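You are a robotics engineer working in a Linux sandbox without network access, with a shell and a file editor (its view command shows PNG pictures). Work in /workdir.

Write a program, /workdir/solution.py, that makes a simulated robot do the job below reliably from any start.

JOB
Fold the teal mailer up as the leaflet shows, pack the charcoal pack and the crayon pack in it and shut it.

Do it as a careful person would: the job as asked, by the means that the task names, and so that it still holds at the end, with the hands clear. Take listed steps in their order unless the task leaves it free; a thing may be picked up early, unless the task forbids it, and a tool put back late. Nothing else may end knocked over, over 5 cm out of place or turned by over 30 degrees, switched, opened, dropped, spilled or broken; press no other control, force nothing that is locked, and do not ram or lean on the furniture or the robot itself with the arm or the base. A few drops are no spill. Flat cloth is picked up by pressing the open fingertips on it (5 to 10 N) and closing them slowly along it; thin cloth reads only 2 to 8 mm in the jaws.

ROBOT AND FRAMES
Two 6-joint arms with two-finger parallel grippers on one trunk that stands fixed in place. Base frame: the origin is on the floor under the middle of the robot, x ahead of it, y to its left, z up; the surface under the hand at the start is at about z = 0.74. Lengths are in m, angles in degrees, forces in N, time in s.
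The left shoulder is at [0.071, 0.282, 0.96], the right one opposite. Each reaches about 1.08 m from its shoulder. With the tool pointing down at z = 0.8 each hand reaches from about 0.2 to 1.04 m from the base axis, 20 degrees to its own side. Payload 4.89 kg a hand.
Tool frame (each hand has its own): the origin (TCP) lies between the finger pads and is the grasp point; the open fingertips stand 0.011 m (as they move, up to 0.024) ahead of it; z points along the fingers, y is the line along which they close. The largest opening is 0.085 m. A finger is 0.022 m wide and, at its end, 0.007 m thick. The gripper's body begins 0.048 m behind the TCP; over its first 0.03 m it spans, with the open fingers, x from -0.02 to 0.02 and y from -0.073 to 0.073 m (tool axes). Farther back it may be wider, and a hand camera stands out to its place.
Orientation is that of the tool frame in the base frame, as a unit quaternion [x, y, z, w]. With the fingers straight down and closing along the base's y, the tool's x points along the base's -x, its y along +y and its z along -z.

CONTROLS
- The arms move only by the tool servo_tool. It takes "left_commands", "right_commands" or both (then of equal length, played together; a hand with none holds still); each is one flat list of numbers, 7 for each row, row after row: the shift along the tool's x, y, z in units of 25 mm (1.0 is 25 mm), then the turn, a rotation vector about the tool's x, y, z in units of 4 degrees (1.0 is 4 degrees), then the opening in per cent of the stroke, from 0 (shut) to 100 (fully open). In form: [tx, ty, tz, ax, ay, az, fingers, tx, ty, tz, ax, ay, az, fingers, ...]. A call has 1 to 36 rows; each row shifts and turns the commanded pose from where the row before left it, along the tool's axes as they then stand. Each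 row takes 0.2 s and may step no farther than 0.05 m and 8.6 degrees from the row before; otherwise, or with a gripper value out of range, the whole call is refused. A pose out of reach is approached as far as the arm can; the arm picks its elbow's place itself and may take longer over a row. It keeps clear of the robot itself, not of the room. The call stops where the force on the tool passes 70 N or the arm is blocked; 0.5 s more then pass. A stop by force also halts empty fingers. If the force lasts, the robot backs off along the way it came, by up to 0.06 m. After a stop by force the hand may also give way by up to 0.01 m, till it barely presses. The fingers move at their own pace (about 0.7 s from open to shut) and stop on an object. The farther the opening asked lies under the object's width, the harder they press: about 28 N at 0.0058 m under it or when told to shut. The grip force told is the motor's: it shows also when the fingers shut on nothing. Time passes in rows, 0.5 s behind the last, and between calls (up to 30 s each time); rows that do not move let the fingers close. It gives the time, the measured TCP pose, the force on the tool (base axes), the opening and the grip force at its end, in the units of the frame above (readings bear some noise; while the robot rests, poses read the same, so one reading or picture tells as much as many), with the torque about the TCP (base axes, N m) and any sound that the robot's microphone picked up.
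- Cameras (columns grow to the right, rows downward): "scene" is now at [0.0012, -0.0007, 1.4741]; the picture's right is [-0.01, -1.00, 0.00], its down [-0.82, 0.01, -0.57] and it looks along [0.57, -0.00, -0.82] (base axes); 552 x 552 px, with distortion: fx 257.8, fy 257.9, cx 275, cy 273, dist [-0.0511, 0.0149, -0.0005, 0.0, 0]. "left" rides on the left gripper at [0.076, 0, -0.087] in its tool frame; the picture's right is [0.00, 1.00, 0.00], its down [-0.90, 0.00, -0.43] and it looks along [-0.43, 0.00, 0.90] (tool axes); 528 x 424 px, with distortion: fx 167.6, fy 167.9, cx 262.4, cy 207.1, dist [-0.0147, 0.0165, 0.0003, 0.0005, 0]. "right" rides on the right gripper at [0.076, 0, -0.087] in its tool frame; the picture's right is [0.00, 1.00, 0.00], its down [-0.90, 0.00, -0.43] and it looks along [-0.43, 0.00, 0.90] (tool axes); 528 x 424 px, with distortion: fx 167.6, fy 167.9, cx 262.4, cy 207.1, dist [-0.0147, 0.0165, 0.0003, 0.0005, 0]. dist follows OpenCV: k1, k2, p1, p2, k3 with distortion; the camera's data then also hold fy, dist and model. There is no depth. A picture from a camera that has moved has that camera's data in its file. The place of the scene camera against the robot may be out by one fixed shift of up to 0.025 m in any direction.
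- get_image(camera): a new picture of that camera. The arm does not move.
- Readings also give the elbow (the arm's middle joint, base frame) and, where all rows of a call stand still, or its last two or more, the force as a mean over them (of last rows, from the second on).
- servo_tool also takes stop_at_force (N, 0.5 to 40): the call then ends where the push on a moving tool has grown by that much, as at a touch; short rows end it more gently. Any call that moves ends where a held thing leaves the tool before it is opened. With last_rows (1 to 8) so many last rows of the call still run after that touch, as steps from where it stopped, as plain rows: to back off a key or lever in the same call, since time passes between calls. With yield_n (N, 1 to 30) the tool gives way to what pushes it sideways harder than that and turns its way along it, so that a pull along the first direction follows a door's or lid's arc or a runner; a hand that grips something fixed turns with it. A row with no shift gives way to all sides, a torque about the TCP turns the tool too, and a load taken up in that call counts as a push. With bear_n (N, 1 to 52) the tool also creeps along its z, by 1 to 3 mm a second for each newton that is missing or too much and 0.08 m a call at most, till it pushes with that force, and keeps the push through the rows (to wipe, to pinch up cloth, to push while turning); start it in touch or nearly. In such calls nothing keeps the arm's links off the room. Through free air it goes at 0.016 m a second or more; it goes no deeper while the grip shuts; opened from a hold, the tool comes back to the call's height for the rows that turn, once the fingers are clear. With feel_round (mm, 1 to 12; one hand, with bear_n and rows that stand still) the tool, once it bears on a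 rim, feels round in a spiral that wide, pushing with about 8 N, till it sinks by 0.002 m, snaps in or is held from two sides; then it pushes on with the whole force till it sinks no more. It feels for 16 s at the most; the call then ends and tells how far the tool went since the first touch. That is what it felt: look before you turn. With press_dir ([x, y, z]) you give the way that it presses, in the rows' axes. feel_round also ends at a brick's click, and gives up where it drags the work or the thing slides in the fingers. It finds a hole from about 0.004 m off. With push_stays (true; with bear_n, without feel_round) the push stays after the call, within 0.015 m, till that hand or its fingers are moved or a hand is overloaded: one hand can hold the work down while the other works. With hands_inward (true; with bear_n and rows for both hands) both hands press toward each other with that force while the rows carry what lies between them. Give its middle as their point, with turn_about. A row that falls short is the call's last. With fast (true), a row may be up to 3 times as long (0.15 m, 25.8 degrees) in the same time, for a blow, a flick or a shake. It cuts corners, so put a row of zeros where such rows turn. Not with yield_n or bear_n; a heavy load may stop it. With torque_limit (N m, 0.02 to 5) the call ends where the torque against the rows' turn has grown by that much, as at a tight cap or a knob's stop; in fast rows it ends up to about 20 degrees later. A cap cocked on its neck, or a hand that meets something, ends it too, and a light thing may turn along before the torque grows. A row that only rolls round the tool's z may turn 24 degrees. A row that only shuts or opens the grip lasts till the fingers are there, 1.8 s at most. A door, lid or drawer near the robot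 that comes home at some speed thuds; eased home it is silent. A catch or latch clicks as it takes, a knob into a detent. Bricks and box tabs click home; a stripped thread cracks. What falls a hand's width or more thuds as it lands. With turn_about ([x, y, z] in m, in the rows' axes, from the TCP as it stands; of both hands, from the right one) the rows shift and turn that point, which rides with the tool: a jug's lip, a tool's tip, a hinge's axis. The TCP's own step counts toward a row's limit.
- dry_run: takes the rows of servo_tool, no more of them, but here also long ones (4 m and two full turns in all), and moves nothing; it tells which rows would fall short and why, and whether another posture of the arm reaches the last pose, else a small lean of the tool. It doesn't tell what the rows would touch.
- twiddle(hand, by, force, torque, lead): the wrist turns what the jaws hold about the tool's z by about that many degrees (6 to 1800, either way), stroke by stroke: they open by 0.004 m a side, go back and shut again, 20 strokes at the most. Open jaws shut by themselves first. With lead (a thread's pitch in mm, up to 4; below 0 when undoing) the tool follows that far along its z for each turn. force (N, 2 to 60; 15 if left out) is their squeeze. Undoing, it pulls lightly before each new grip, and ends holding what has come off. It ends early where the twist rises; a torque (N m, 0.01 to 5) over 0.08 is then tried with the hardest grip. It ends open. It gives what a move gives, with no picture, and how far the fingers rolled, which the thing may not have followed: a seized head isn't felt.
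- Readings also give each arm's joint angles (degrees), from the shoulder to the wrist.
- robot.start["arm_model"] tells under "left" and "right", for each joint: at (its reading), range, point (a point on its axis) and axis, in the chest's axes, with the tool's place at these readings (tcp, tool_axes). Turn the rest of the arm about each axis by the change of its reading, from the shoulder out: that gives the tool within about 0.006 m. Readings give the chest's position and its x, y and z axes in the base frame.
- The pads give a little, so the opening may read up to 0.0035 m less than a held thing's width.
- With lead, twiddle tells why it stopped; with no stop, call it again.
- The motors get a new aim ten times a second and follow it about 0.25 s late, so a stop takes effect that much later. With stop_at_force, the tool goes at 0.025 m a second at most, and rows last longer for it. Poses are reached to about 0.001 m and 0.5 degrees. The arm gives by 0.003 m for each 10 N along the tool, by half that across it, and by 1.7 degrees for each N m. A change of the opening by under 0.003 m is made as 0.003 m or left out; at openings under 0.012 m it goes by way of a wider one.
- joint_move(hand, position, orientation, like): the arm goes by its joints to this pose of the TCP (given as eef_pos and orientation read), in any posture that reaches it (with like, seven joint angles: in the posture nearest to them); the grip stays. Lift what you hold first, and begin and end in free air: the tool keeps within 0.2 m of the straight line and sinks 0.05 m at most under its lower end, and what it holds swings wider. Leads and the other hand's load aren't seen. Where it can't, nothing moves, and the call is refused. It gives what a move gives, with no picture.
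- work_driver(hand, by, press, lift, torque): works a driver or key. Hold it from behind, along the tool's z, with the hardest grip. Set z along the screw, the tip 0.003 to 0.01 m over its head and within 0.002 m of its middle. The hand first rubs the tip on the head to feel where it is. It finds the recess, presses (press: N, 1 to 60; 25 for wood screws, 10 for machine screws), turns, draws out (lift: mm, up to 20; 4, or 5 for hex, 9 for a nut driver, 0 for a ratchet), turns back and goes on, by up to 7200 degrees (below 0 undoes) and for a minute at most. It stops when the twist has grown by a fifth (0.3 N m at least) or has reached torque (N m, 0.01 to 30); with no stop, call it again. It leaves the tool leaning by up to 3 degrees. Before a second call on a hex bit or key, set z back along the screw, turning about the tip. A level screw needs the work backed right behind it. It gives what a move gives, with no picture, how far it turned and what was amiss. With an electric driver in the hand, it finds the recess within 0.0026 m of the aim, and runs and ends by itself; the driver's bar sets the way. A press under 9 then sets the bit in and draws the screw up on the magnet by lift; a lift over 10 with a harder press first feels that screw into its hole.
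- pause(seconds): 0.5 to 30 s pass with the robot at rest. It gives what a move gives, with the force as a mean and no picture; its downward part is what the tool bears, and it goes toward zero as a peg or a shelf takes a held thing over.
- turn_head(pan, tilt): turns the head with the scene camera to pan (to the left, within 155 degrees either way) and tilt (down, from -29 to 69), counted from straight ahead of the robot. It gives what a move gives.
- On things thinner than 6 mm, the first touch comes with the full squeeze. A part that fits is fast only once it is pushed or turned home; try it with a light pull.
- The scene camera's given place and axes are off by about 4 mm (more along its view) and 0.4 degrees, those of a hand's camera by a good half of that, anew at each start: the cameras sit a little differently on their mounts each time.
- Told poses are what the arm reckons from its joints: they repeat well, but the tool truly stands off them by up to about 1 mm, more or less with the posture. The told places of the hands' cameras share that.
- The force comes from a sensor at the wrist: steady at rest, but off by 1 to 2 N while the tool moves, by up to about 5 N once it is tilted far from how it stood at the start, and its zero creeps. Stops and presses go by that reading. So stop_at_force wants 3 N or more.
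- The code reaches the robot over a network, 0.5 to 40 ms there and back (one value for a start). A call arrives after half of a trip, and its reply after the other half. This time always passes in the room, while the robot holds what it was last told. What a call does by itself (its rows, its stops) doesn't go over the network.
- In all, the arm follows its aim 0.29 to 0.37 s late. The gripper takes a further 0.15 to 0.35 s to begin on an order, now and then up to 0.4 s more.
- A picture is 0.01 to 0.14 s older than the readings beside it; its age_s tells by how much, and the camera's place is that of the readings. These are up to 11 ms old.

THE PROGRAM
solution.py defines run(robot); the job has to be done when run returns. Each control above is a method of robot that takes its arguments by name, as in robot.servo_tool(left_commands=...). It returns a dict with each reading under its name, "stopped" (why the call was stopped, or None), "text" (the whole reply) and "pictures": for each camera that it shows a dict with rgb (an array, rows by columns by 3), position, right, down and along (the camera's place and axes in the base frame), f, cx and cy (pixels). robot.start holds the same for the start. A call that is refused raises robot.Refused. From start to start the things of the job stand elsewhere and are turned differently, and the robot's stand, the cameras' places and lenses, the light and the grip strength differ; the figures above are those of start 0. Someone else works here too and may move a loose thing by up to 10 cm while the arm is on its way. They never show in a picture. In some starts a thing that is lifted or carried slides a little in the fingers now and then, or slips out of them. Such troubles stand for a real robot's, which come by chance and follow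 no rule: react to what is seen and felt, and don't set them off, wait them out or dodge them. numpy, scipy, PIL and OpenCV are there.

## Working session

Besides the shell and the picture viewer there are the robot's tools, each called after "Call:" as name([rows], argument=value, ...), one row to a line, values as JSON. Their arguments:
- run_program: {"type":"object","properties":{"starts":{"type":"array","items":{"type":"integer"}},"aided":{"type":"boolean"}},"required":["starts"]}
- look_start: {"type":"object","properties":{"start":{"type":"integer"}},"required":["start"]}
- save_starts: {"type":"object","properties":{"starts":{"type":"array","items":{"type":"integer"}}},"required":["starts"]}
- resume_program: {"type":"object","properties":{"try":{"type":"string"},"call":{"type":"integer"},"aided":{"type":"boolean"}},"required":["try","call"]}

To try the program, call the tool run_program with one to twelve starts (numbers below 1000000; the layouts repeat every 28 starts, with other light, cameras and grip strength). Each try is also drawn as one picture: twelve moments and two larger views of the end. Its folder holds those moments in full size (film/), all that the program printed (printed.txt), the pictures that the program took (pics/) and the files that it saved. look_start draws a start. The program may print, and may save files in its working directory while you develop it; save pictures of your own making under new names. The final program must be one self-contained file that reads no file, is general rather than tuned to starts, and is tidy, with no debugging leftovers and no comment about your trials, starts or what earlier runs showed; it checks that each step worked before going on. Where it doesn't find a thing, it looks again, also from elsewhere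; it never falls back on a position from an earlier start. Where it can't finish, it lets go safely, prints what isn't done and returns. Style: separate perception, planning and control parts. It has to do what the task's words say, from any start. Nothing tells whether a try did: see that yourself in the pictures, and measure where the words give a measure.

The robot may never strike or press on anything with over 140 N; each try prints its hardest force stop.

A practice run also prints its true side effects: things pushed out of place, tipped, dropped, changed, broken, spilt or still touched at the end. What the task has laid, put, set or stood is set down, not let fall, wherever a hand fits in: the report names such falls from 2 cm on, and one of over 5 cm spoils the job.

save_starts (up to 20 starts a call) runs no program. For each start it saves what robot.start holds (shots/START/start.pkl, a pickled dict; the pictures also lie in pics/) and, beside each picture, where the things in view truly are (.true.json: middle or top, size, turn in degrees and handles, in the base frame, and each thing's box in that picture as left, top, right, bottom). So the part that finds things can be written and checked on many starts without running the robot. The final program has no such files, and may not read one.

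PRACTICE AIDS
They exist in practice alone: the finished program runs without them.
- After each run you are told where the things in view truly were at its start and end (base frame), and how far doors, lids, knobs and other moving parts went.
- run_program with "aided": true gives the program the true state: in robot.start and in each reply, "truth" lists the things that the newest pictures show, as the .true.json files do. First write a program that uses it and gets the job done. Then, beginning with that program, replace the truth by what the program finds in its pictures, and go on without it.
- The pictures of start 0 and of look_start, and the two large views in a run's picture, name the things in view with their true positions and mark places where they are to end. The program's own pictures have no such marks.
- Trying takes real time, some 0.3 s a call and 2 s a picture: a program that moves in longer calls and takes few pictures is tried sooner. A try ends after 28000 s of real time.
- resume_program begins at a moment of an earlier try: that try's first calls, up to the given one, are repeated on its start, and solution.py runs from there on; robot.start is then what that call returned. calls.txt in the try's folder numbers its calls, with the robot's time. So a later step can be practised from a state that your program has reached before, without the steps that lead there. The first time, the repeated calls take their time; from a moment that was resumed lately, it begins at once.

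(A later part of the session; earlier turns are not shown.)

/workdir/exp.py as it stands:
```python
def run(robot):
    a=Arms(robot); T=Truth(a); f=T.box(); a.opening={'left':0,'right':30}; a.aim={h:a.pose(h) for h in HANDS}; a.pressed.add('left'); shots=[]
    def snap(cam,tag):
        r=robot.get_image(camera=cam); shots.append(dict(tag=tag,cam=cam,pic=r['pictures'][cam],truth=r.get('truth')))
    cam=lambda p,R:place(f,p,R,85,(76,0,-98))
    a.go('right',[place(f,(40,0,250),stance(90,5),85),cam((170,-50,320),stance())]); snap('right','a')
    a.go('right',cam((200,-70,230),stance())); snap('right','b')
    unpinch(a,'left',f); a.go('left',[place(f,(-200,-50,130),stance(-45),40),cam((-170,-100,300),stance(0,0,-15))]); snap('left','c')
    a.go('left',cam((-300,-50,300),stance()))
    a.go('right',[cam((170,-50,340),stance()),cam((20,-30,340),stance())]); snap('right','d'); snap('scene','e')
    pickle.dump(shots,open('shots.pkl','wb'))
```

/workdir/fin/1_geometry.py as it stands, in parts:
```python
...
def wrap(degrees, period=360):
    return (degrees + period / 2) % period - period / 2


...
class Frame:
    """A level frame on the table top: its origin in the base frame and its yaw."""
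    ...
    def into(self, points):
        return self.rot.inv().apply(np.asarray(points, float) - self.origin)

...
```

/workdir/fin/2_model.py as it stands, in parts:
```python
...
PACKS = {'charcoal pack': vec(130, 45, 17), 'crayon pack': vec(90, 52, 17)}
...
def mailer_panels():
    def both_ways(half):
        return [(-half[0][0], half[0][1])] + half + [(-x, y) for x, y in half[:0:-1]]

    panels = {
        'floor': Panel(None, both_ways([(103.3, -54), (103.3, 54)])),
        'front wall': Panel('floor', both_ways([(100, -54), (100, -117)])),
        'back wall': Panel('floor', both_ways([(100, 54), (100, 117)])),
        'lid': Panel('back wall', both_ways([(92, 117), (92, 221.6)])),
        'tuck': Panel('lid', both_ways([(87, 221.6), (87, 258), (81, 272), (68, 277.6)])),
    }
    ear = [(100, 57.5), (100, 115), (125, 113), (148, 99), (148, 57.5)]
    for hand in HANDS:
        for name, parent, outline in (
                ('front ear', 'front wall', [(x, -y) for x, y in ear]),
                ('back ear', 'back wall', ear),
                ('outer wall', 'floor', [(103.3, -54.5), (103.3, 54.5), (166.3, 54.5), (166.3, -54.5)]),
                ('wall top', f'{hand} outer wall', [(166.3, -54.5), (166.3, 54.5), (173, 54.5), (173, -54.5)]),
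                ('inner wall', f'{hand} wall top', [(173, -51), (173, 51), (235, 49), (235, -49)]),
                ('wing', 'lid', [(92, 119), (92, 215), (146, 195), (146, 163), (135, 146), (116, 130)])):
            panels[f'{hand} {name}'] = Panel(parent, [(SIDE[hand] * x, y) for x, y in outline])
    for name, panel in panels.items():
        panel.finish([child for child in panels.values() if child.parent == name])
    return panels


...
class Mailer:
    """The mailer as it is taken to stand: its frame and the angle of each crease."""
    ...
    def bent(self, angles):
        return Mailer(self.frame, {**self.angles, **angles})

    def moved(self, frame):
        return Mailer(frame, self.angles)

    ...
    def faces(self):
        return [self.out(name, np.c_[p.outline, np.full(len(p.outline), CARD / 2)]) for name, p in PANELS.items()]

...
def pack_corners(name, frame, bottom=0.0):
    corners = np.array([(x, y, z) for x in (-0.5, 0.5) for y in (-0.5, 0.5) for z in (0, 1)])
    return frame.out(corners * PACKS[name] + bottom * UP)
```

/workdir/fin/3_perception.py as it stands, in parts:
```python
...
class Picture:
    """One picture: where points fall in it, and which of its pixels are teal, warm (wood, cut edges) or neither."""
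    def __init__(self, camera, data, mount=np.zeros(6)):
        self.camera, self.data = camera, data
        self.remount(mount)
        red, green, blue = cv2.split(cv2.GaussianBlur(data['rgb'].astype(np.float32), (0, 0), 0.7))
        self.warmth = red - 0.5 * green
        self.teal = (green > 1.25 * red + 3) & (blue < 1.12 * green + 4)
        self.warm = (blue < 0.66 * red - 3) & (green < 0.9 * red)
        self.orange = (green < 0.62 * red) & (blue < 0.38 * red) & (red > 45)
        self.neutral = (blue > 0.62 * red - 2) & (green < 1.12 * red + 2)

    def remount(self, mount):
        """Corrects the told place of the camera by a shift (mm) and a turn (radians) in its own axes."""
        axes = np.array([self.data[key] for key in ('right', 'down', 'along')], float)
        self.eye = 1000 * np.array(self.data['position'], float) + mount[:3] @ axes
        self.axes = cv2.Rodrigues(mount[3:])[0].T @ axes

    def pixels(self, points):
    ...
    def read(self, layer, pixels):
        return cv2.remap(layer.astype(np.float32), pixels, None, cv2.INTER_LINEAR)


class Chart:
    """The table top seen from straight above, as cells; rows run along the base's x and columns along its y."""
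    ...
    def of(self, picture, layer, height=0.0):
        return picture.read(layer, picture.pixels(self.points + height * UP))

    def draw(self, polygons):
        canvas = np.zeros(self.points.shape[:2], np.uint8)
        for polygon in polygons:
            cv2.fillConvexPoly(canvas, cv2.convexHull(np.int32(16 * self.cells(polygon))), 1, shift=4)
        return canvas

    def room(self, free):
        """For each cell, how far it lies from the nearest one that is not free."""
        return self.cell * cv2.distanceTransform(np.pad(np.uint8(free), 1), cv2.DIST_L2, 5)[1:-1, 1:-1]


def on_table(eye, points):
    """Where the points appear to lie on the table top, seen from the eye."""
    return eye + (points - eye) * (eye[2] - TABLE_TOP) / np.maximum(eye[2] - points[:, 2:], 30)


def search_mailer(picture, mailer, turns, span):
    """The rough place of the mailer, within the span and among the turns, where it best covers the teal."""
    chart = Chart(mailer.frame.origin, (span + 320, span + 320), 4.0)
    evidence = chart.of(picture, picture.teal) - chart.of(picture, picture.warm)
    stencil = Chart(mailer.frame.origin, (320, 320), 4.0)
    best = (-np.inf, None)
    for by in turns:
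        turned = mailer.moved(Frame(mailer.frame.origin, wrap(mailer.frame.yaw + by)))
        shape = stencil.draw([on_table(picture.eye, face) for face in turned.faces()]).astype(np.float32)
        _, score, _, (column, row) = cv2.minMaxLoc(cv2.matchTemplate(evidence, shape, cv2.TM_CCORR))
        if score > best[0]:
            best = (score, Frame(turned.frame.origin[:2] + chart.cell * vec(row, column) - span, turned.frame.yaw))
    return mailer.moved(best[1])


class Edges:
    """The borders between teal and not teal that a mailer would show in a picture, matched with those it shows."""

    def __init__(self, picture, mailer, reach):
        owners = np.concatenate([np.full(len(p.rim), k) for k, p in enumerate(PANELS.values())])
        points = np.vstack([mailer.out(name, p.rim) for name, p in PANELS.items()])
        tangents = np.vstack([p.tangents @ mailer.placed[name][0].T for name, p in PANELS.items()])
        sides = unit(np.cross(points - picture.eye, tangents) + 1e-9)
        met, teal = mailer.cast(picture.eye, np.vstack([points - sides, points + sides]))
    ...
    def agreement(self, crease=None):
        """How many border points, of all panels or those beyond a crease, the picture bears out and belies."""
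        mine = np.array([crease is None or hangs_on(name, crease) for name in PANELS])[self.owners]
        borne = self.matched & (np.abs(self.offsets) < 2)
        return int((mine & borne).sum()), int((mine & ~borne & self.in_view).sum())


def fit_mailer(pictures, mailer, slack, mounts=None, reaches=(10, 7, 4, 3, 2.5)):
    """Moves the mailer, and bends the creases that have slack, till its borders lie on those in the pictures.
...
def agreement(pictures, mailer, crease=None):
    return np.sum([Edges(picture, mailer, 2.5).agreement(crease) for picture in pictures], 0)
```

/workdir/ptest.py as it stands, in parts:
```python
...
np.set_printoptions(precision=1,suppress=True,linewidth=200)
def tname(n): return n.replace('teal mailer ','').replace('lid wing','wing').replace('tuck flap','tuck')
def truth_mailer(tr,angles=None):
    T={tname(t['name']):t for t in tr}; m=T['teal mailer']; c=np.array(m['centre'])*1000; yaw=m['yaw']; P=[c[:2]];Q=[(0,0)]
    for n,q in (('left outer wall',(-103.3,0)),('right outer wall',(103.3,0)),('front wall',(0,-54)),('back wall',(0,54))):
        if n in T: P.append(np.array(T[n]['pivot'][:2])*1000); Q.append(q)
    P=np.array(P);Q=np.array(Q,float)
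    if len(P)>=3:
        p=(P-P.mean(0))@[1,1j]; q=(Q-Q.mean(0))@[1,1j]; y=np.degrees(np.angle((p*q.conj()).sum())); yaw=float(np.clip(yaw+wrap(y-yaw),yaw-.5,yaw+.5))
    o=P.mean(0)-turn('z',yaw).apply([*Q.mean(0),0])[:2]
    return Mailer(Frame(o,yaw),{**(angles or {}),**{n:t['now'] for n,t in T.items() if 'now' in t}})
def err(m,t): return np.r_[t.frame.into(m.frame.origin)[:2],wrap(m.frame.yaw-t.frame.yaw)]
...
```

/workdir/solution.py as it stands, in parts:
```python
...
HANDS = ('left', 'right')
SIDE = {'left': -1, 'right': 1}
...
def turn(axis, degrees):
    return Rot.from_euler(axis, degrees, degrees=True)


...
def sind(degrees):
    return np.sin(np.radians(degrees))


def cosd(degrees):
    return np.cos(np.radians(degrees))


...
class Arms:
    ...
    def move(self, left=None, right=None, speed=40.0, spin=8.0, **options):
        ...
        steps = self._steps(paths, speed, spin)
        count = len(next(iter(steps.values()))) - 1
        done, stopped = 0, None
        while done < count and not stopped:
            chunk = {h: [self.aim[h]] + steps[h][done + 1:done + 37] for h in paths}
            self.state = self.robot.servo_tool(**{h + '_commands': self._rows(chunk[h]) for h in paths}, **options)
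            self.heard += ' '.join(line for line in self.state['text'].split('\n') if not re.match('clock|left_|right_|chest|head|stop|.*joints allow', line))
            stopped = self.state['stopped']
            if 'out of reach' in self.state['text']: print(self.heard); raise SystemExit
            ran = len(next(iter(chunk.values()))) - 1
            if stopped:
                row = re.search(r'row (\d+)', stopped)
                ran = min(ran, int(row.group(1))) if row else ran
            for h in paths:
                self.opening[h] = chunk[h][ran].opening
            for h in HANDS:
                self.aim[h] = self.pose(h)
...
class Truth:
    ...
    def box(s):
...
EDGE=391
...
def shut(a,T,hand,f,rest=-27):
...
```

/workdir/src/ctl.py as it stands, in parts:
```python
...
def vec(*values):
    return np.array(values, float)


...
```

```bash
cd /workdir; python3 - <<'EOF'
import re
s=open('fin/2_model.py').read()
s=s.replace("[(87, 221.6), (87, 258), (81, 272), (68, 277.6)]","[(87.5, 221.6), (87.5, 258), (81, 272), (68, 277.6)]")
s=s.replace("ear = [(100, 57.5), (100, 115), (125, 113), (148, 99), (148, 57.5)]","ear = [(100, 58), (100, 115), (125, 113), (149.5, 98.5), (149.5, 58)]")
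s=s.replace("[(103.3, -54.5), (103.3, 54.5), (166.3, 54.5), (166.3, -54.5)]","[(103.3, -55), (103.3, 55), (166.3, 55), (166.3, -55)]")
s=s.replace("[(166.3, -54.5), (166.3, 54.5), (173, 54.5), (173, -54.5)]","[(166.3, -53), (166.3, 53), (173, 53), (173, -53)]")
s=s.replace("(235, 49), (235, -49)","(234, 49), (234, -49)")
s=s.replace("[(92, 119), (92, 215), (146, 195), (146, 163), (135, 146), (116, 130)]","[(92, 118), (92, 215), (145.4, 195), (145.4, 164), (133, 144.5), (115, 128.5)]")
open('fin/2_model.py','w').write(s)
s=open('fin/3_perception.py').read()
a=s.index('def search_mailer'); b=s.index('class Edges')
s=s[:a]+'''def best_cover(picture, inside, around, shape, near, turns, span, size, cell):
    """The frame, within a span of one that is near, in which a shape lies best on one layer and amid another.

    shape(frame) gives convex bodies that reach up to size from the frame's origin. Also gives the score, up to 2."""
    chart, stencil = Chart(near.origin, (span + size,) * 2, cell), Chart(near.origin, (size, size), cell)
    layers = [chart.of(picture, layer) for layer in (inside, around)]
    best = (near, -np.inf)
    for by in turns:
        turned = Frame(near.origin, wrap(near.yaw + by))
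        body = stencil.draw([on_table(picture.eye, corners) for corners in shape(turned)])
        border = np.float32(stencil.room(1 - body, open_sides=True) < 15) - body
        cover = sum(cv2.matchTemplate(layer, np.float32(part / max(part.sum(), 1)), cv2.TM_CCORR)
                    for layer, part in zip(layers, (body, border)))
        _, score, _, (column, row) = cv2.minMaxLoc(cover)
        if score > best[1]:
            best = (Frame(near.origin[:2] + cell * vec(row, column) - span, turned.yaw), score)
    return best


def search_mailer(picture, mailer, turns, span):
    """The mailer at the rough place where it best covers the teal in the picture."""
    teal = picture.teal.astype(np.float32)
    frame, _ = best_cover(picture, teal - picture.warm, -teal, lambda f: mailer.moved(f).faces(),
                          mailer.frame, turns, span, 320, 4.0)
    return mailer.moved(frame)


def find_pack(picture, name, near, span, bottom=0.0):
    """The frame of a pack that lies flat at a height, within a span of a frame that is near it; or None."""
    colour = picture.orange if name == 'crayon pack' else picture.neutral
    colour = cv2.morphologyEx(np.uint8(colour), cv2.MORPH_CLOSE, np.ones((5, 5), np.uint8)) > 0
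    around = (picture.warm | picture.teal) & ~colour

    def shape(frame):
        return [pack_corners(name, frame, bottom)]

    size = 132 + 4 * bottom
    frame, _ = best_cover(picture, colour, around, shape, near, range(0, 180, 10), span, size, 4.0)
    frame, score = best_cover(picture, colour, around, shape, frame, range(-12, 13, 2), 24, size, 1.0)
    return frame if score > 1.45 else None


def table_top(picture, chart):
    """The cells of the chart that show the bare table."""
    wood = cv2.morphologyEx(np.uint8(chart.of(picture, picture.warm) > 0.5), cv2.MORPH_OPEN, np.ones((3, 3), np.uint8))
    _, labels, stats, _ = cv2.connectedComponentsWithStats(wood)
    areas = stats[:, cv2.CC_STAT_AREA] * (np.arange(len(stats)) > 0)
    return (labels > 0) & (areas[labels] > 0.25 * areas.max())


def find_edge(picture, chart):
    """The frame on the table's front edge straight ahead of the robot, with Y pointing onto the table; or None."""
    top = table_top(picture, chart)
    columns = np.flatnonzero(top.any(0))
    if len(columns) < 20:
        return None
    steps = np.arange(-12, 12.1, 0.5)
    first = chart.points[top.argmax(0)[columns], columns]
    probes = picture.pixels(first[:, None] + np.outer(steps, (1, 0, 0)))
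    rise = np.maximum(np.diff(picture.read(picture.warmth, probes)), 0) ** 3
    x, y = first[:, 0] + rise @ (steps[1:] - 0.25) / (rise.sum(1) + 1e-9), first[:, 1]
    bare = picture.read(picture.neutral, probes)[:, :10].mean(1) > 0.5
    line = vec(0, np.median(x[bare]) if bare.any() else 0)
    for within in (12, 6, 3):
        kept = bare & (np.abs(x - np.polyval(line, y)) < within)
        if kept.sum() * chart.cell < 120:
            return None
        line = np.polyfit(y[kept], x[kept], 1)
    return Frame((line[1], 0), SQUARE - np.degrees(np.arctan(line[0])))


'''+s[b:]
s=s.replace('''    def room(self, free):
        """For each cell, how far it lies from the nearest one that is not free."""
        return self.cell * cv2.distanceTransform(np.pad(np.uint8(free), 1), cv2.DIST_L2, 5)[1:-1, 1:-1]''','''    def room(self, free, open_sides=False):
        """For each cell, how far it lies from the nearest one that is not free."""
        padded = np.pad(np.uint8(free), 1, constant_values=open_sides)
        return self.cell * cv2.distanceTransform(padded, cv2.DIST_L2, 5)[1:-1, 1:-1]''')
open('fin/3_perception.py','w').write(s)
EOF
cat > t3.py <<'EOF'
exec(open('ptest.py').read())
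import json
def perr(f,t): g=Frame(np.array(t['centre'])*1000,t['yaw']); return np.r_[g.into(f.origin)[:2],wrap(f.yaw-g.yaw,180)] if f else None
bc=best_cover
def best_cover(*a):
    global last
    r=bc(*a); last=r[1]; return r
for n in range(32):
    s=pickle.load(open(f'shots/{n}/start.pkl','rb')); T={}
    for f in glob.glob(f'shots/{n}/pics/*.true.json'):
        j=json.load(open(f))
        for t in (j if isinstance(j,list) else j.get('things',[])): T[t['name']]=t
    p=Picture('scene',s['pictures']['scene']); t0=time.time(); t=truth_mailer(T.values())
    m=fit_mailer([p],search_mailer(p,Mailer(Frame((750,0),0)),range(0,360,6),480),{}); e=find_edge(p,Chart(half=(600,400)))
    o=f"{n} M{err(m,t)}{agreement([p],m)} edge {e.origin[0] if e else 0:.0f} {e.yaw if e else 0:.1f}"
    for k in PACKS: f=find_pack(p,k,Frame((750,0),0),640); o+=f" {k[:2]} {perr(f,T[k]) if k in T else '?'} {last:.2f}"
    print(o,round(time.time()-t0,1))
for r in ('045_start12','045_start21','046_start0'):
    for s in pickle.load(open(f'runs/{r}/shots.pkl','rb')):
        p=Picture(s['cam'],s['pic']); T={t['name']:t for t in s['truth']}; e=find_edge(p,Chart((600,0),(350,350),2)); o=f"{s['cam']} edge {e.origin[0] if e else 0:.1f} {e.yaw if e else 0:.1f}"
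        for k in PACKS:
            if k in T: f=find_pack(p,k,Frame(np.array(T[k]['centre'])*1000+20,0),160); o+=f" {k[:2]} {perr(f,T[k])} {last:.2f}"
        print(o)
EOF
python3 t3.py
```

```text
0 M[-17.5  -2.    0. ][239  66] edge 393 -90.3 ch [14.4  4.8 -8. ] 1.60 cr [ 15.  -17.7  -1. ] 1.91 0.6
1 M[-0.8  9.2 -0.4][275  80] edge 497 -90.4 ch [22.4  5.3 -7. ] 1.51 cr [1.2 4.1 1. ] 1.89 0.6
2 M[-17.8  -8.   -0.1][202  90] edge 0 0.0 ch [  76.1 -203.4  -19. ] 1.51 cr [ 0.8 25.5 -2. ] 1.88 0.6
3 M[  4.1 -11.1  -0.1][215  60] edge 383 -89.9 ch [ 8.  13.3 12. ] 1.53 cr [-12.4   0.    2. ] 1.90 0.6
4 M[ 5.  -5.   0.4][221  61] edge 445 -89.8 ch [-10.   2.  -8.] 1.64 cr [-2.7 -3.1  1. ] 1.90 0.6
5 M[  7.1 -12.9  -0.3][232  54] edge 381 -90.0 ch [ -2.9 -18.6   3. ] 1.59 cr [13.9  2.7  1. ] 1.90 0.6
6 M[-8.9 -7.3 -0.4][220  61] edge 152 -90.3 ch [326.1 932.7   9. ] 1.54 cr [  71.6 -880.4   87. ] 1.49 0.6
7 M[10.5 -7.2  0.4][225  69] edge 390 -89.6 ch [  7.5 -16.8   1. ] 1.58 cr [7.  4.7 1. ] 1.89 0.6
8 M[ -7.2 -16.    0.3][227  64] edge 530 -90.1 ch [-8.  -8.6  9. ] 1.56 cr [-19.8 -13.2   0. ] 1.89 0.6
9 M[-14.2  22.9  -0.3][213  62] edge 0 0.0 ch [205.1  29.3  13. ] 1.61 cr [-14.8   7.    1. ] 1.87 0.6
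10 M[ -5.3 -11.2  -0.4][230  65] edge 534 -90.2 ch [8.3 3.7 6. ] 1.64 cr [-11.9   6.6   0. ] 1.90 0.6
11 M[-15.  -10.9   0.3][237  67] edge 540 -89.7 ch [-10.5   8.5   9. ] 1.64 cr [10.6 17.7 -1. ] 1.91 0.6
12 M[-12.7  -3.8  -0. ][206  52] edge 398 -90.0 ch [ 8.8 -1.6 -6. ] 1.66 cr [  8.1 -15.5   1. ] 1.92 0.5
13 M[-2.8 -7.7  0.6][212  66] edge 0 0.0 ch [9.  1.8 9. ] 1.58 cr [-2.8 12.5  0. ] 1.92 0.6
14 M[  7.8 -20.9   0.1][229  55] edge 424 -89.8 ch [ -2.8 -26.8   5. ] 1.62 cr [-17.1  10.8   0. ] 1.92 0.6
15 M[ 6.5  8.8 -0.1][258  61] edge 497 -90.0 ch [22.6  2.9 -8. ] 1.62 cr [12.2 -7.1  0. ] 1.90 0.6
16 M[ -7.1 -12.    0.3][196  58] edge 0 0.0 ch [-145.5 -444.6  -82. ] 1.58 cr [  5.2 -13.9  -2. ] 1.86 0.6
17 M[  9.7 -16.6   0.8][212  74] edge 385 -89.3 ch [15.5  7.4  1. ] 1.66 cr [-7.9  7.4  1. ] 1.93 0.8
18 M[  6.1 -12.9  -0.2][232  64] edge 431 -89.7 ch [-9.6  6.7 -7. ] 1.61 cr [ 8.  -8.9 -2. ] 1.92 0.6
19 M[-4.6 -2.7  0.3][322  48] edge 0 0.0 ch [-83.5 236.8  -4. ] 1.66 cr [ 8.5 -4.1  0. ] 1.86 0.6
20 M[  3.7 -17.9  -0.4][228  63] edge 0 0.0 ch [102.2 154.9  31. ] 1.51 cr [  3.8 -21.   -1. ] 1.90 0.6
21 M[15.4 19.4  0.5][162 123] edge 525 -89.7 ch [13.6 25.6 -6. ] 1.60 cr [15.6 19.6  0. ] 1.90 0.7
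22 M[-9.3 -0.6 -0. ][267  56] edge 0 0.0 ch [-130.1  367.9  -40. ] 1.54 cr [17.3  4.5 -1. ] 1.91 0.6
23 M[-2.7 -1.9  0.3][209  52] edge 548 -89.8 ch [-1.6  3.2  4. ] 1.61 cr [ 6. -5.  0.] 1.91 0.6
24 M[-2.6  7.8 -0.5][236  69] edge 0 0.0 ch [-242.5 -695.9  -58. ] 1.58 cr [ 3.4 -9.5 -6. ] 1.80 0.6
25 M[-2.6 -3.1 -0.2][209  66] edge 395 -90.0 ch [  0.  -14.1   0. ] 1.49 cr [ 0.6 -9.   0. ] 1.92 0.6
26 M[-7.9  1.7  0.2][231  56] edge 401 -89.8 ch [-7.9 -6.6  3. ] 1.77 cr [-7.5  7.5  0. ] 1.93 0.8
27 M[ 7.3  0.5 -0.1][206  65] edge 542 -89.9 ch [-333.8 -585.8  -68. ] 1.58 cr [-2.2  1.7 -1. ] 1.90 0.6
28 M[-8.   0.6  0.1][238  70] edge 396 -90.0 ch [ 8.9 -0.1 -8. ] 1.67 cr [  4.3 -10.3  -1. ] 1.91 0.6
29 M[ 4.1 12.6 -0.6][272  77] edge 497 -90.4 ch [17.7 -1.4  5. ] 1.58 cr [ 4.8  3.8 -1. ] 1.89 0.7
30 M[-12.1  -7.4  -0.1][206  87] edge 483 -90.0 ch [205.3 -11.9  -9. ] 1.55 cr [ 0.1 17.   0. ] 1.90 0.5
31 M[ 8.2  0.4 -0.1][209  59] edge 0 0.0 ch [-8.3 10.  12. ] 1.55 cr [ 1.2 -9.   0. ] 1.88 0.6
scene edge 399.4 -90.0 ch [ 8.8 -1.6 -8. ] 1.67 cr [  7.4 -16.1  -1. ] 1.92
left edge 397.2 -89.8 ch [ 0.3 -1.   6. ] 1.65 cr None 0.26
left edge 0.0 0.0 ch [-6.7 -1.9  0. ] 1.68 cr None 1.00
left edge 0.0 0.0 ch None 0.29 cr [ 3.3 -3.8  1. ] 1.92
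right edge 0.0 0.0 ch None 0.29 cr [ 4.6 -5.3  1. ] 1.93
right edge 0.0 0.0 ch [-8.  -1.2  0. ] 1.66 cr None 1.00
right edge 396.9 -90.2 ch [-7.4 -3.2  6. ] 1.64 cr None 0.27
scene edge 0.0 0.0 ch [15.9 23.4 -6. ] 1.58 cr [14.3 17.8  0. ] 1.91
left edge 0.0 0.0 ch [ 0.4  3.1 -6. ] 1.64 cr None 0.53
left edge 547.8 -90.1 ch [ 15.1 -37.4  74. ] 1.54 cr [ 2.  -0.3 -2. ] 1.91
left edge 545.9 -90.2 ch None 1.33 cr [-0.8  1.2 -2. ] 1.87
right edge 547.2 -90.2 ch None 1.08 cr [-7.6 -2.7 -2. ] 1.93
right edge 545.4 -90.2 ch [-3.1 -6.3 -4. ] 1.67 cr [-7.2 -0.8  0. ] 1.94
right edge 0.0 0.0 ch [-4.9 -5.4 -4. ] 1.79 cr None 0.54
right edge 397.2 -89.9 ch None 1.34 cr [ 1.6 -2.5 -1. ] 1.88
right edge 397.1 -89.8 cr [ 3.  -2.8 -3. ] 1.85
left edge 0.0 0.0 ch [ 5.8 -2.7 -4. ] 1.72 cr None 0.98
right edge 397.8 -89.8 ch [-2.7  0.9  2. ] 1.83 cr [ 2.7 -7.8 -1. ] 1.84
scene edge 392.3 -90.3 ch [14.4  4.8 -8. ] 1.62 cr [ 15.  -17.7  -1. ] 1.91
```

```bash
cd /workdir; python3 - <<'EOF'
s=open('fin/3_perception.py').read()
s=s.replace('''        self.neutral = (blue > 0.62 * red - 2) & (green < 1.12 * red + 2)
''','''        self.wood = self.warm & (red > 0.48 * np.percentile(np.r_[red[self.warm], 100], 75))
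        self.drab = ~self.wood & ~self.teal
''')
s=s.replace('''picture.orange if name == 'crayon pack' else picture.neutral
    colour = cv2.morphologyEx(np.uint8(colour), cv2.MORPH_CLOSE, np.ones((5, 5), np.uint8)) > 0
    around = (picture.warm | picture.teal) & ~colour''','''picture.orange if name == 'crayon pack' else picture.drab
    colour = cv2.morphologyEx(np.uint8(colour), cv2.MORPH_CLOSE, np.ones((5, 5), np.uint8)) > 0
    around = ~picture.drab & ~colour''')
s=s.replace("chart.of(picture, picture.warm) > 0.5), cv2.MORPH_OPEN","chart.of(picture, picture.wood) > 0.5), cv2.MORPH_OPEN")
s=s.replace("picture.read(picture.neutral, probes)[:, :10]","picture.read(picture.drab, probes)[:, :10]")
s=s.replace("score > 1.45","score > 1.7")
open('fin/3_perception.py','w').write(s)
EOF
python3 t3.py | sed 's/M\[[^]]*\]\[[^]]*\]//' | cut -c1-100
```

```text
0  edge 393 -90.3 ch [10.4  8.4  0. ] 1.88 cr [ 15.  -17.7  -1. ] 1.91 0.6
1  edge 497 -90.4 ch None 1.59 cr [1.2 4.1 1. ] 1.89 0.6
2  edge 478 -90.3 ch [-10.7  16.1  -1. ] 1.77 cr [ 0.8 25.5 -2. ] 1.88 0.6
3  edge 383 -89.9 ch [ 9.5 14.7  0. ] 1.78 cr [-12.4   0.    2. ] 1.90 0.6
4  edge 445 -89.8 ch [-12.   5.   0.] 1.87 cr [-2.7 -3.1  1. ] 1.90 0.6
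5  edge 381 -90.0 ch [ -1.5 -18.5  -1. ] 1.81 cr [13.9  2.7  1. ] 1.90 0.7
6  edge 526 -90.2 ch None 1.59 cr None 1.49 0.6
7  edge 391 -89.6 ch [  9.1 -15.3   1. ] 1.76 cr [7.  4.7 1. ] 1.89 0.6
8  edge 530 -90.1 ch [-17.3 -12.2   1. ] 1.81 cr [-19.8 -13.2   0. ] 1.89 0.6
9  edge 531 -89.2 ch None 1.65 cr [-14.8   7.    1. ] 1.87 0.6
10  edge 534 -90.2 ch [11.1  4.7  0. ] 1.87 cr [-11.9   6.6   0. ] 1.90 0.6
11  edge 540 -89.7 ch [-10.5   8.5   1. ] 1.85 cr [10.6 17.7 -1. ] 1.91 0.6
12  edge 398 -90.0 ch [8.2 0.3 0. ] 1.92 cr [  8.1 -15.5   1. ] 1.92 0.6
13  edge 440 -89.8 ch [14.1  3.8  3. ] 1.81 cr [-2.8 12.5  0. ] 1.92 0.6
14  edge 424 -89.8 ch [ -1.8 -27.1   1. ] 1.89 cr [-17.1  10.8   0. ] 1.92 0.7
15  edge 497 -90.0 ch [11.5  4.6  0. ] 1.75 cr [12.2 -7.1  0. ] 1.90 0.8
16  edge 533 -89.9 ch [ 12.5 -17.4  -2. ] 1.76 cr [  5.2 -13.9  -2. ] 1.86 0.7
17  edge 385 -89.3 ch [22.8 10.2 -1. ] 1.85 cr [-7.9  7.4  1. ] 1.93 0.5
18  edge 431 -89.7 ch [-16.3   9.3  -1. ] 1.87 cr [ 8.  -8.9 -2. ] 1.92 0.5
19  edge 448 -90.3 ch [ 1.7 -3.8 -4. ] 1.78 cr [ 8.5 -4.1  0. ] 1.86 0.5
20  edge 527 -90.3 ch None 1.58 cr [  3.8 -21.   -1. ] 1.90 0.5
21  edge 525 -89.7 ch [15.8 27.9  0. ] 1.85 cr [15.6 19.6  0. ] 1.90 0.5
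22  edge 437 -90.6 ch [ 8.4 -1.   0. ] 1.87 cr [17.3  4.5 -1. ] 1.91 0.6
23  edge 548 -89.8 ch [-3.5  2.   2. ] 1.86 cr [ 6. -5.  0.] 1.91 0.5
24  edge 552 -90.3 ch [ 7.9 -6.2 -2. ] 1.77 cr [ 3.4 -9.5 -6. ] 1.80 0.5
25  edge 395 -90.0 ch [ 6.8 -9.   0. ] 1.77 cr [ 0.6 -9.   0. ] 1.92 0.5
26  edge 401 -89.8 ch [-2.6 -2.5  1. ] 1.88 cr [-7.5  7.5  0. ] 1.93 0.5
27  edge 542 -89.9 ch [-12.9  -2.2  -2. ] 1.83 cr [-2.2  1.7 -1. ] 1.90 0.5
28  edge 396 -90.0 ch [ 4.5  2.2 -2. ] 1.89 cr [  4.3 -10.3  -1. ] 1.91 0.7
29  edge 497 -90.4 ch [18.5 -4.9 -1. ] 1.80 cr [ 4.8  3.8 -1. ] 1.89 0.6
30  edge 483 -90.0 ch [-5.6 11.2 -1. ] 1.80 cr [ 0.1 17.   0. ] 1.90 0.6
31  edge 390 -90.0 ch [-2.6 11.4  2. ] 1.77 cr [ 1.2 -9.   0. ] 1.88 0.6
scene edge 399.4 -90.0 ch [ 8.5 -0.7 -2. ] 1.88 cr [  7.4 -16.1  -1. ] 1.92
left edge 396.7 -90.0 ch [-4.5 -2.3  0. ] 1.90 cr None 0.26
left edge 0.0 0.0 ch [-5.1 -0.4  0. ] 1.81 cr None 1.00
left edge 0.0 0.0 ch None 0.29 cr [ 3.3 -3.8  1. ] 1.92
right edge 0.0 0.0 ch None 0.29 cr [ 4.6 -5.3  1. ] 1.93
right edge 0.0 0.0 ch [-5.1 -0.4 -2. ] 1.79 cr None 1.00
right edge 395.5 -90.8 ch [-5.9 -4.8 -2. ] 1.91 cr None 0.27
scene edge 525.1 -89.8 ch [15.4 27.   0. ] 1.84 cr [14.3 17.8  0. ] 1.91
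left edge 0.0 0.0 ch [-0.5  3.6  0. ] 1.86 cr None 0.53
left edge 547.9 -90.1 ch None 1.68 cr [ 2.  -0.3 -2. ] 1.91
left edge 545.9 -90.2 ch None 1.34 cr [-0.8  1.2 -2. ] 1.87
right edge 547.0 -90.2 ch None 1.10 cr [-7.6 -2.7 -2. ] 1.93
right edge 545.4 -90.2 ch [-1.3 -4.9  0. ] 1.73 cr [-7.2 -0.8  0. ] 1.94
right edge 0.0 0.0 ch [-4.  -3.6  0. ] 1.95 cr None 0.54
right edge 397.2 -89.9 ch None 1.39 cr [ 2.2 -3.4 -3. ] 1.86
right edge 397.1 -89.8 cr [ 3.  -2.8 -3. ] 1.85
left edge 0.0 0.0 ch [ 1.8 -1.4  0. ] 1.89 cr None 0.98
right edge 397.8 -89.8 ch [-7.1  1.   0. ] 1.91 cr [ 2.7 -7.8 -1. ] 1.84
scene edge 392.3 -90.3 ch [10.4  8.4 -2. ] 1.88 cr [ 15.  -17.7  -1. ] 1.91
```

```bash
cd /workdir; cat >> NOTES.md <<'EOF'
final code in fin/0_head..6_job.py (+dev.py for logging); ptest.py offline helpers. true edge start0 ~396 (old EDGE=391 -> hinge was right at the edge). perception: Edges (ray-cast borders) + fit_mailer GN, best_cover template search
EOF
cat >> fin/3_perception.py <<'EOF'

def find_angle(pictures, mailer, crease):
    """The angle of a crease that the pictures bear out best; the angle it was taken to have wins a near tie."""
    def merit(angle):
        borne, belied = agreement(pictures, mailer.bent({crease: angle}))
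        return borne - belied - 0.04 * abs(angle - mailer.angles[crease])

    lowest, highest = (-48, 96) if crease == 'lid' else (-24, 111) if 'ear' in crease else (-6, 111)
    return max(np.r_[mailer.angles[crease], lowest:highest:3], key=merit)


def track_mailer(pictures, mailer, slack, unsure=()):
    """The mailer as the pictures show it, starting from how it is taken to stand; None where they don't show it."""
    def settle(guess):
        if unsure:
            guess = fit_mailer(pictures, guess, slack)
            for crease in unsure:
                guess = guess.bent({crease: find_angle(pictures, guess, crease)})
        guess = fit_mailer(pictures, guess, slack)
        return (guess, *agreement(pictures, guess))

    found, borne, belied = settle(mailer)
    if borne < 40 or borne < 3 * belied:
        other = settle(search_mailer(pictures[0], mailer, range(-48, 49, 6), 160))
        found, borne, belied = max((found, borne, belied), other, key=lambda result: result[1] - result[2])
    return found if borne >= 25 and borne > 1.3 * belied else None


class Eyes:
    """Takes pictures, corrected by what is known of how each camera sits on its mount."""

    def __init__(self, robot):
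        self.robot = robot
        self.mounts = {camera: np.zeros(6) for camera in ('scene', *HANDS)}

    def take(self, camera):
        return Picture(camera, self.robot.get_image(camera=camera)['pictures'][camera], self.mounts[camera])

    def calibrate(self, pictures, mailer, cameras):
        """Corrects the cameras' mounts so that all the pictures show the mailer in one place, which it returns."""
        mounts = {camera: self.mounts[camera] for camera in cameras}
        mailer = fit_mailer(pictures, mailer, {}, mounts, (14, 10, 7, 4, 3, 2.5, 2.5))
        self.mounts.update(mounts)
        return mailer

EOF
cat > fin/4_planning.py <<'EOF'

# ================================================================= planning

UPRIGHT = Rot.from_quat([0, 1, 0, 0])
CAMERA_ON_TOOL = vec(76, 0, -111)  # from between the shut fingertips
PINCH_X = 25.0  # how far from the middle of the front wall a hand pinches it


def stance(spin=0.0, lean_x=0.0, lean_y=0.0):
    """Fingers down, jaws along X and camera toward -Y; then spun, and the wrist leant toward +X and +Y."""
    return turn('x', -lean_y) * turn('y', lean_x) * turn('z', 90 + spin) * UPRIGHT


def slant(hand, azimuth, lean, spin=0.0):
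    """The wrist leant to the hand's own side, and by the azimuth toward +Y; jaws level, camera on top, then spun."""
    s = SIDE[hand]
    return turn('z', 90 - s * (90 - azimuth)) * turn('y', lean) * stance(s * spin - 90)


def tip_reach(opening):
    """How far the fingertips stand ahead of the TCP at this opening."""
    return np.sqrt(57.5 ** 2 - (opening / 2 - 5.7) ** 2) - 33.1


class Pose:
    """A hand's pose in the base frame: the point midway between the fingertips, the rotation, the opening."""

    def __init__(self, tip, rot, opening):
        self.tip, self.rot, self.opening = np.array(tip, float), rot, float(opening)

    @property
    def tcp(self):
        return self.tip - self.rot.apply([0, 0, tip_reach(self.opening)])

    def angles(self):
        """The lean (a level rotation vector) and the spin about the fingers that make up the rotation."""
        _, _, z, w = (self.rot * UPRIGHT.inv()).as_quat()
        spin = wrap(2 * np.degrees(np.arctan2(z, w)))
        lean = (self.rot * UPRIGHT.inv() * turn('z', -spin)).as_rotvec(degrees=True)
        return vec(lean[0], lean[1], spin)

    def shifted(self, by):
        return Pose(self.tip + by, self.rot, self.opening)

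    def opened(self, opening):
        return Pose(self.tip, self.rot, opening)

    def toward(self, other, part):
        """A pose on the way to another; the hand's camera never swings through the side away from the robot."""
        lean_x, lean_y, spin = self.angles() + (other.angles() - self.angles()) * part
        rot = Rot.from_rotvec([lean_x, lean_y, 0], degrees=True) * turn('z', spin) * UPRIGHT
        return Pose(self.tip + (other.tip - self.tip) * part, rot, self.opening + (other.opening - self.opening) * part)


def place(frame, point, rot, opening=0.0, on_tool=(0, 0, 0)):
    """The pose that puts a spot of the tool (in its axes, from between the fingertips) at a point of the frame."""
    return Pose(frame.out(np.asarray(point, float) - rot.apply(on_tool)), frame.rot * rot, opening)


class Flap:
    """A panel on its crease: a point of the crease, the way it lies flat and the way it stands when folded."""

    def __init__(self, crease, flat, folded):
        self.crease, self.flat, self.folded = (np.array(v, float) for v in (crease, flat, folded))

    def point(self, angle, radius):
        return self.crease + radius * (self.flat * cosd(angle) + self.folded * sind(angle))

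    def normal(self, angle):
        return self.folded * cosd(angle) - self.flat * sind(angle)

    def touch(self, frame, angle, radius, rot, opening=0.0, finger=0, gap=0.0):
        """The pose in which the shut fingertips, or one finger (1 or -1 along the tool's y), lie on its outer face."""
        normal = self.normal(angle)
        across = np.abs(rot.inv().apply(normal))
        half = 11 * across[0] + (3.5 if finger else 7) * across[1]
        return place(frame, self.point(angle, radius) - normal * (CARD / 2 + half + gap), rot, opening,
                     (0, finger * (opening / 2 + 3.5), 0))


def sweep(start, end, step=15):
    return np.linspace(start, end, int(np.ceil(abs(end - start) / step)) + 1)


def dwell(pose, seconds):
    return [pose] * int(5 * seconds)


def aside(frame, hand, length, up=0.0):
    return frame.rot.apply([SIDE[hand] * length, 0, up])


# ---- where the hands wait and look

def parked(hand):
    """Out of the head camera's view of the table."""
    return place(Frame((480, 0), SQUARE), (SIDE[hand] * 520, 0, 290), stance())


def over_blank(frame, hand, side=130, height=340, spin=0.0):
    """The hand's camera above the flat blank, however that is turned."""
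    above = Frame(frame.out(BLANK_MIDDLE), SQUARE)
    return place(above, (SIDE[hand] * side, -35, height), stance(SIDE[hand] * spin), on_tool=CAMERA_ON_TOOL)


def station(frame, hand):
    """The hand's camera above its side of the mailer, clear of the raised lid and of the other hand."""
    return place(frame, (SIDE[hand] * 170, -20, 330), stance(), on_tool=CAMERA_ON_TOOL)


def gate(frame, hand, opening=0.0):
    """The way between a hand's station and the mailer's walls, in front of the lid's wings."""
    return place(frame, (SIDE[hand] * 185, -50, 150), stance(SIDE[hand] * 20, SIDE[hand] * 10), opening)


# ---- sliding the blank

def blank_at(middle, yaw):
    return Frame(middle - turn('z', yaw).apply(BLANK_MIDDLE), yaw)


def at_edge(edge):
    """The blank squared up, with its front wall jutting out over the table's edge."""
    return Frame(edge.out((0, 55, 0)), edge.yaw)


def away_from_edge(edge):
    """Where the mailer has room for the hands on all sides."""
    return Frame(edge.out((0, max(110, 545 - edge.origin[0]), 0)), edge.yaw)


def turning_spot(edge, free_depth):
    return edge.out((0, np.clip(free_depth - BLANK_RADIUS - 35, 110, 170), 0))


def next_stroke(frame, spot, yaw):
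    """The frames, from this one on, through which one stroke takes the blank toward the turning spot and the yaw."""
    left_to_turn = wrap(yaw - frame.yaw)
    far = np.linalg.norm(frame.out(BLANK_MIDDLE) - spot) > 60
    by = 0 if far and abs(left_to_turn) > 40 else left_to_turn / np.ceil(abs(left_to_turn) / 92 + 1e-9)
    return between(frame, blank_at(spot, frame.yaw)) + between(blank_at(spot, frame.yaw), blank_at(spot, frame.yaw + by))


def between(start, end):
    """Frames from one to the other, with the middle of the blank going straight."""
    a, b, by = start.out(BLANK_MIDDLE), end.out(BLANK_MIDDLE), wrap(end.yaw - start.yaw)
    count = int(max(np.linalg.norm(b - a) / 10, abs(by) / 4)) + 2
    return [blank_at(a + (b - a) * part, start.yaw + by * part) for part in np.linspace(0, 1, count)]


def squared(frame, spot, yaw):
    return np.linalg.norm(frame.out(BLANK_MIDDLE) - spot) < 60 and abs(wrap(frame.yaw - yaw)) < 12


def stroke_poses(frames, hand):
    """One of the two fingertips that press on the blank; they stand abreast half way through the turn."""
    skew = SQUARE - frames[0].yaw - wrap(frames[-1].yaw - frames[0].yaw) / 2
    point = vec(0, 15, CARD + 0.5) + turn('z', skew).apply([SIDE[hand] * 85, 0, 0])
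    return [place(frame, point, stance(skew)) for frame in frames]


def blank_route(mailer, edge, spot):
    """All the frames that the flat blank will pass through."""
    frames = [mailer.frame]
    while not squared(frames[-1], spot, edge.yaw):
        frames += next_stroke(frames[-1], spot, edge.yaw)
    return frames + between(frames[-1], at_edge(edge)) + between(at_edge(edge), away_from_edge(edge))


def parking_place(chart, free, name, frame):
    """The nearest frame, on the pack's own side, in which it and the fingers round it lie on free cells; or None."""
    x, y = chart.points[..., 0], chart.points[..., 1]
    reachable = (y * frame.origin[1] > 0) & (np.hypot(x - 70, np.abs(y) - 280) < 780) & (np.abs(y) < 560)
    options = []
    for yaw, size in ((0, PACKS[name][:2] + (6, 24)), (90, PACKS[name][1::-1] + (24, 6))):
        fits = cv2.erode(np.uint8(free), np.ones(np.int32(size / chart.cell), np.uint8)) & reachable
        options += [(np.linalg.norm(point - frame.origin), *point[:2], yaw) for point in chart.points[fits > 0]]
    if not options:
        return None
    _, x, y, yaw = min(options)
    return Frame((x, y), yaw)


# ---- the front and back walls

def lid_prop(frame, angle, radius=189, lean=60):
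    """The right hand's fingers behind the back wall and the lid, which rise as one."""
    return Flap((62, 54, CARD / 2), (0, 1, 0), UP).touch(frame, angle, radius, slant('right', 25, lean))


def seesaw(frame, height):
    """The left hand's fingers on the jutting front wall: pressed down, it tips the lid up off the table."""
    return place(frame, (-45, -104, height), stance(0, -15))


def under_lid(frame, back=0.0, up=0.0):
    return place(frame, (62 + back * cosd(25), 243 + back * sind(25), 13 + up), slant('right', 25, 60))


def front_wall_paths(frame, start):
    """The right hand's way beside the front wall, under it, up to the fold's limit, and away again."""
    wall = Flap((70, -54, CARD / 2), (0, -1, 0), UP)

    def corner(y, z):
        return place(frame, (70, y, z), stance(0, 0, -24), on_tool=(-11, 0, 0))

    def ramp(angle, past):
        return corner(-54 - 63 * cosd(angle) + past * sind(24), 63 * sind(angle) - past * cosd(24))

    def push(angle, gap=0.0):
        rot = stance(0, 0, np.interp(angle, [80, 130], [-24, 0]))
        return wall.touch(frame, angle, np.interp(angle, [100, 135], [48, 53]), rot, gap=gap)

    beside = [place(frame, (120, -135, 110), stance()), corner(-130, 25)]
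    under = [corner(-124, 0), corner(-113, -27)]
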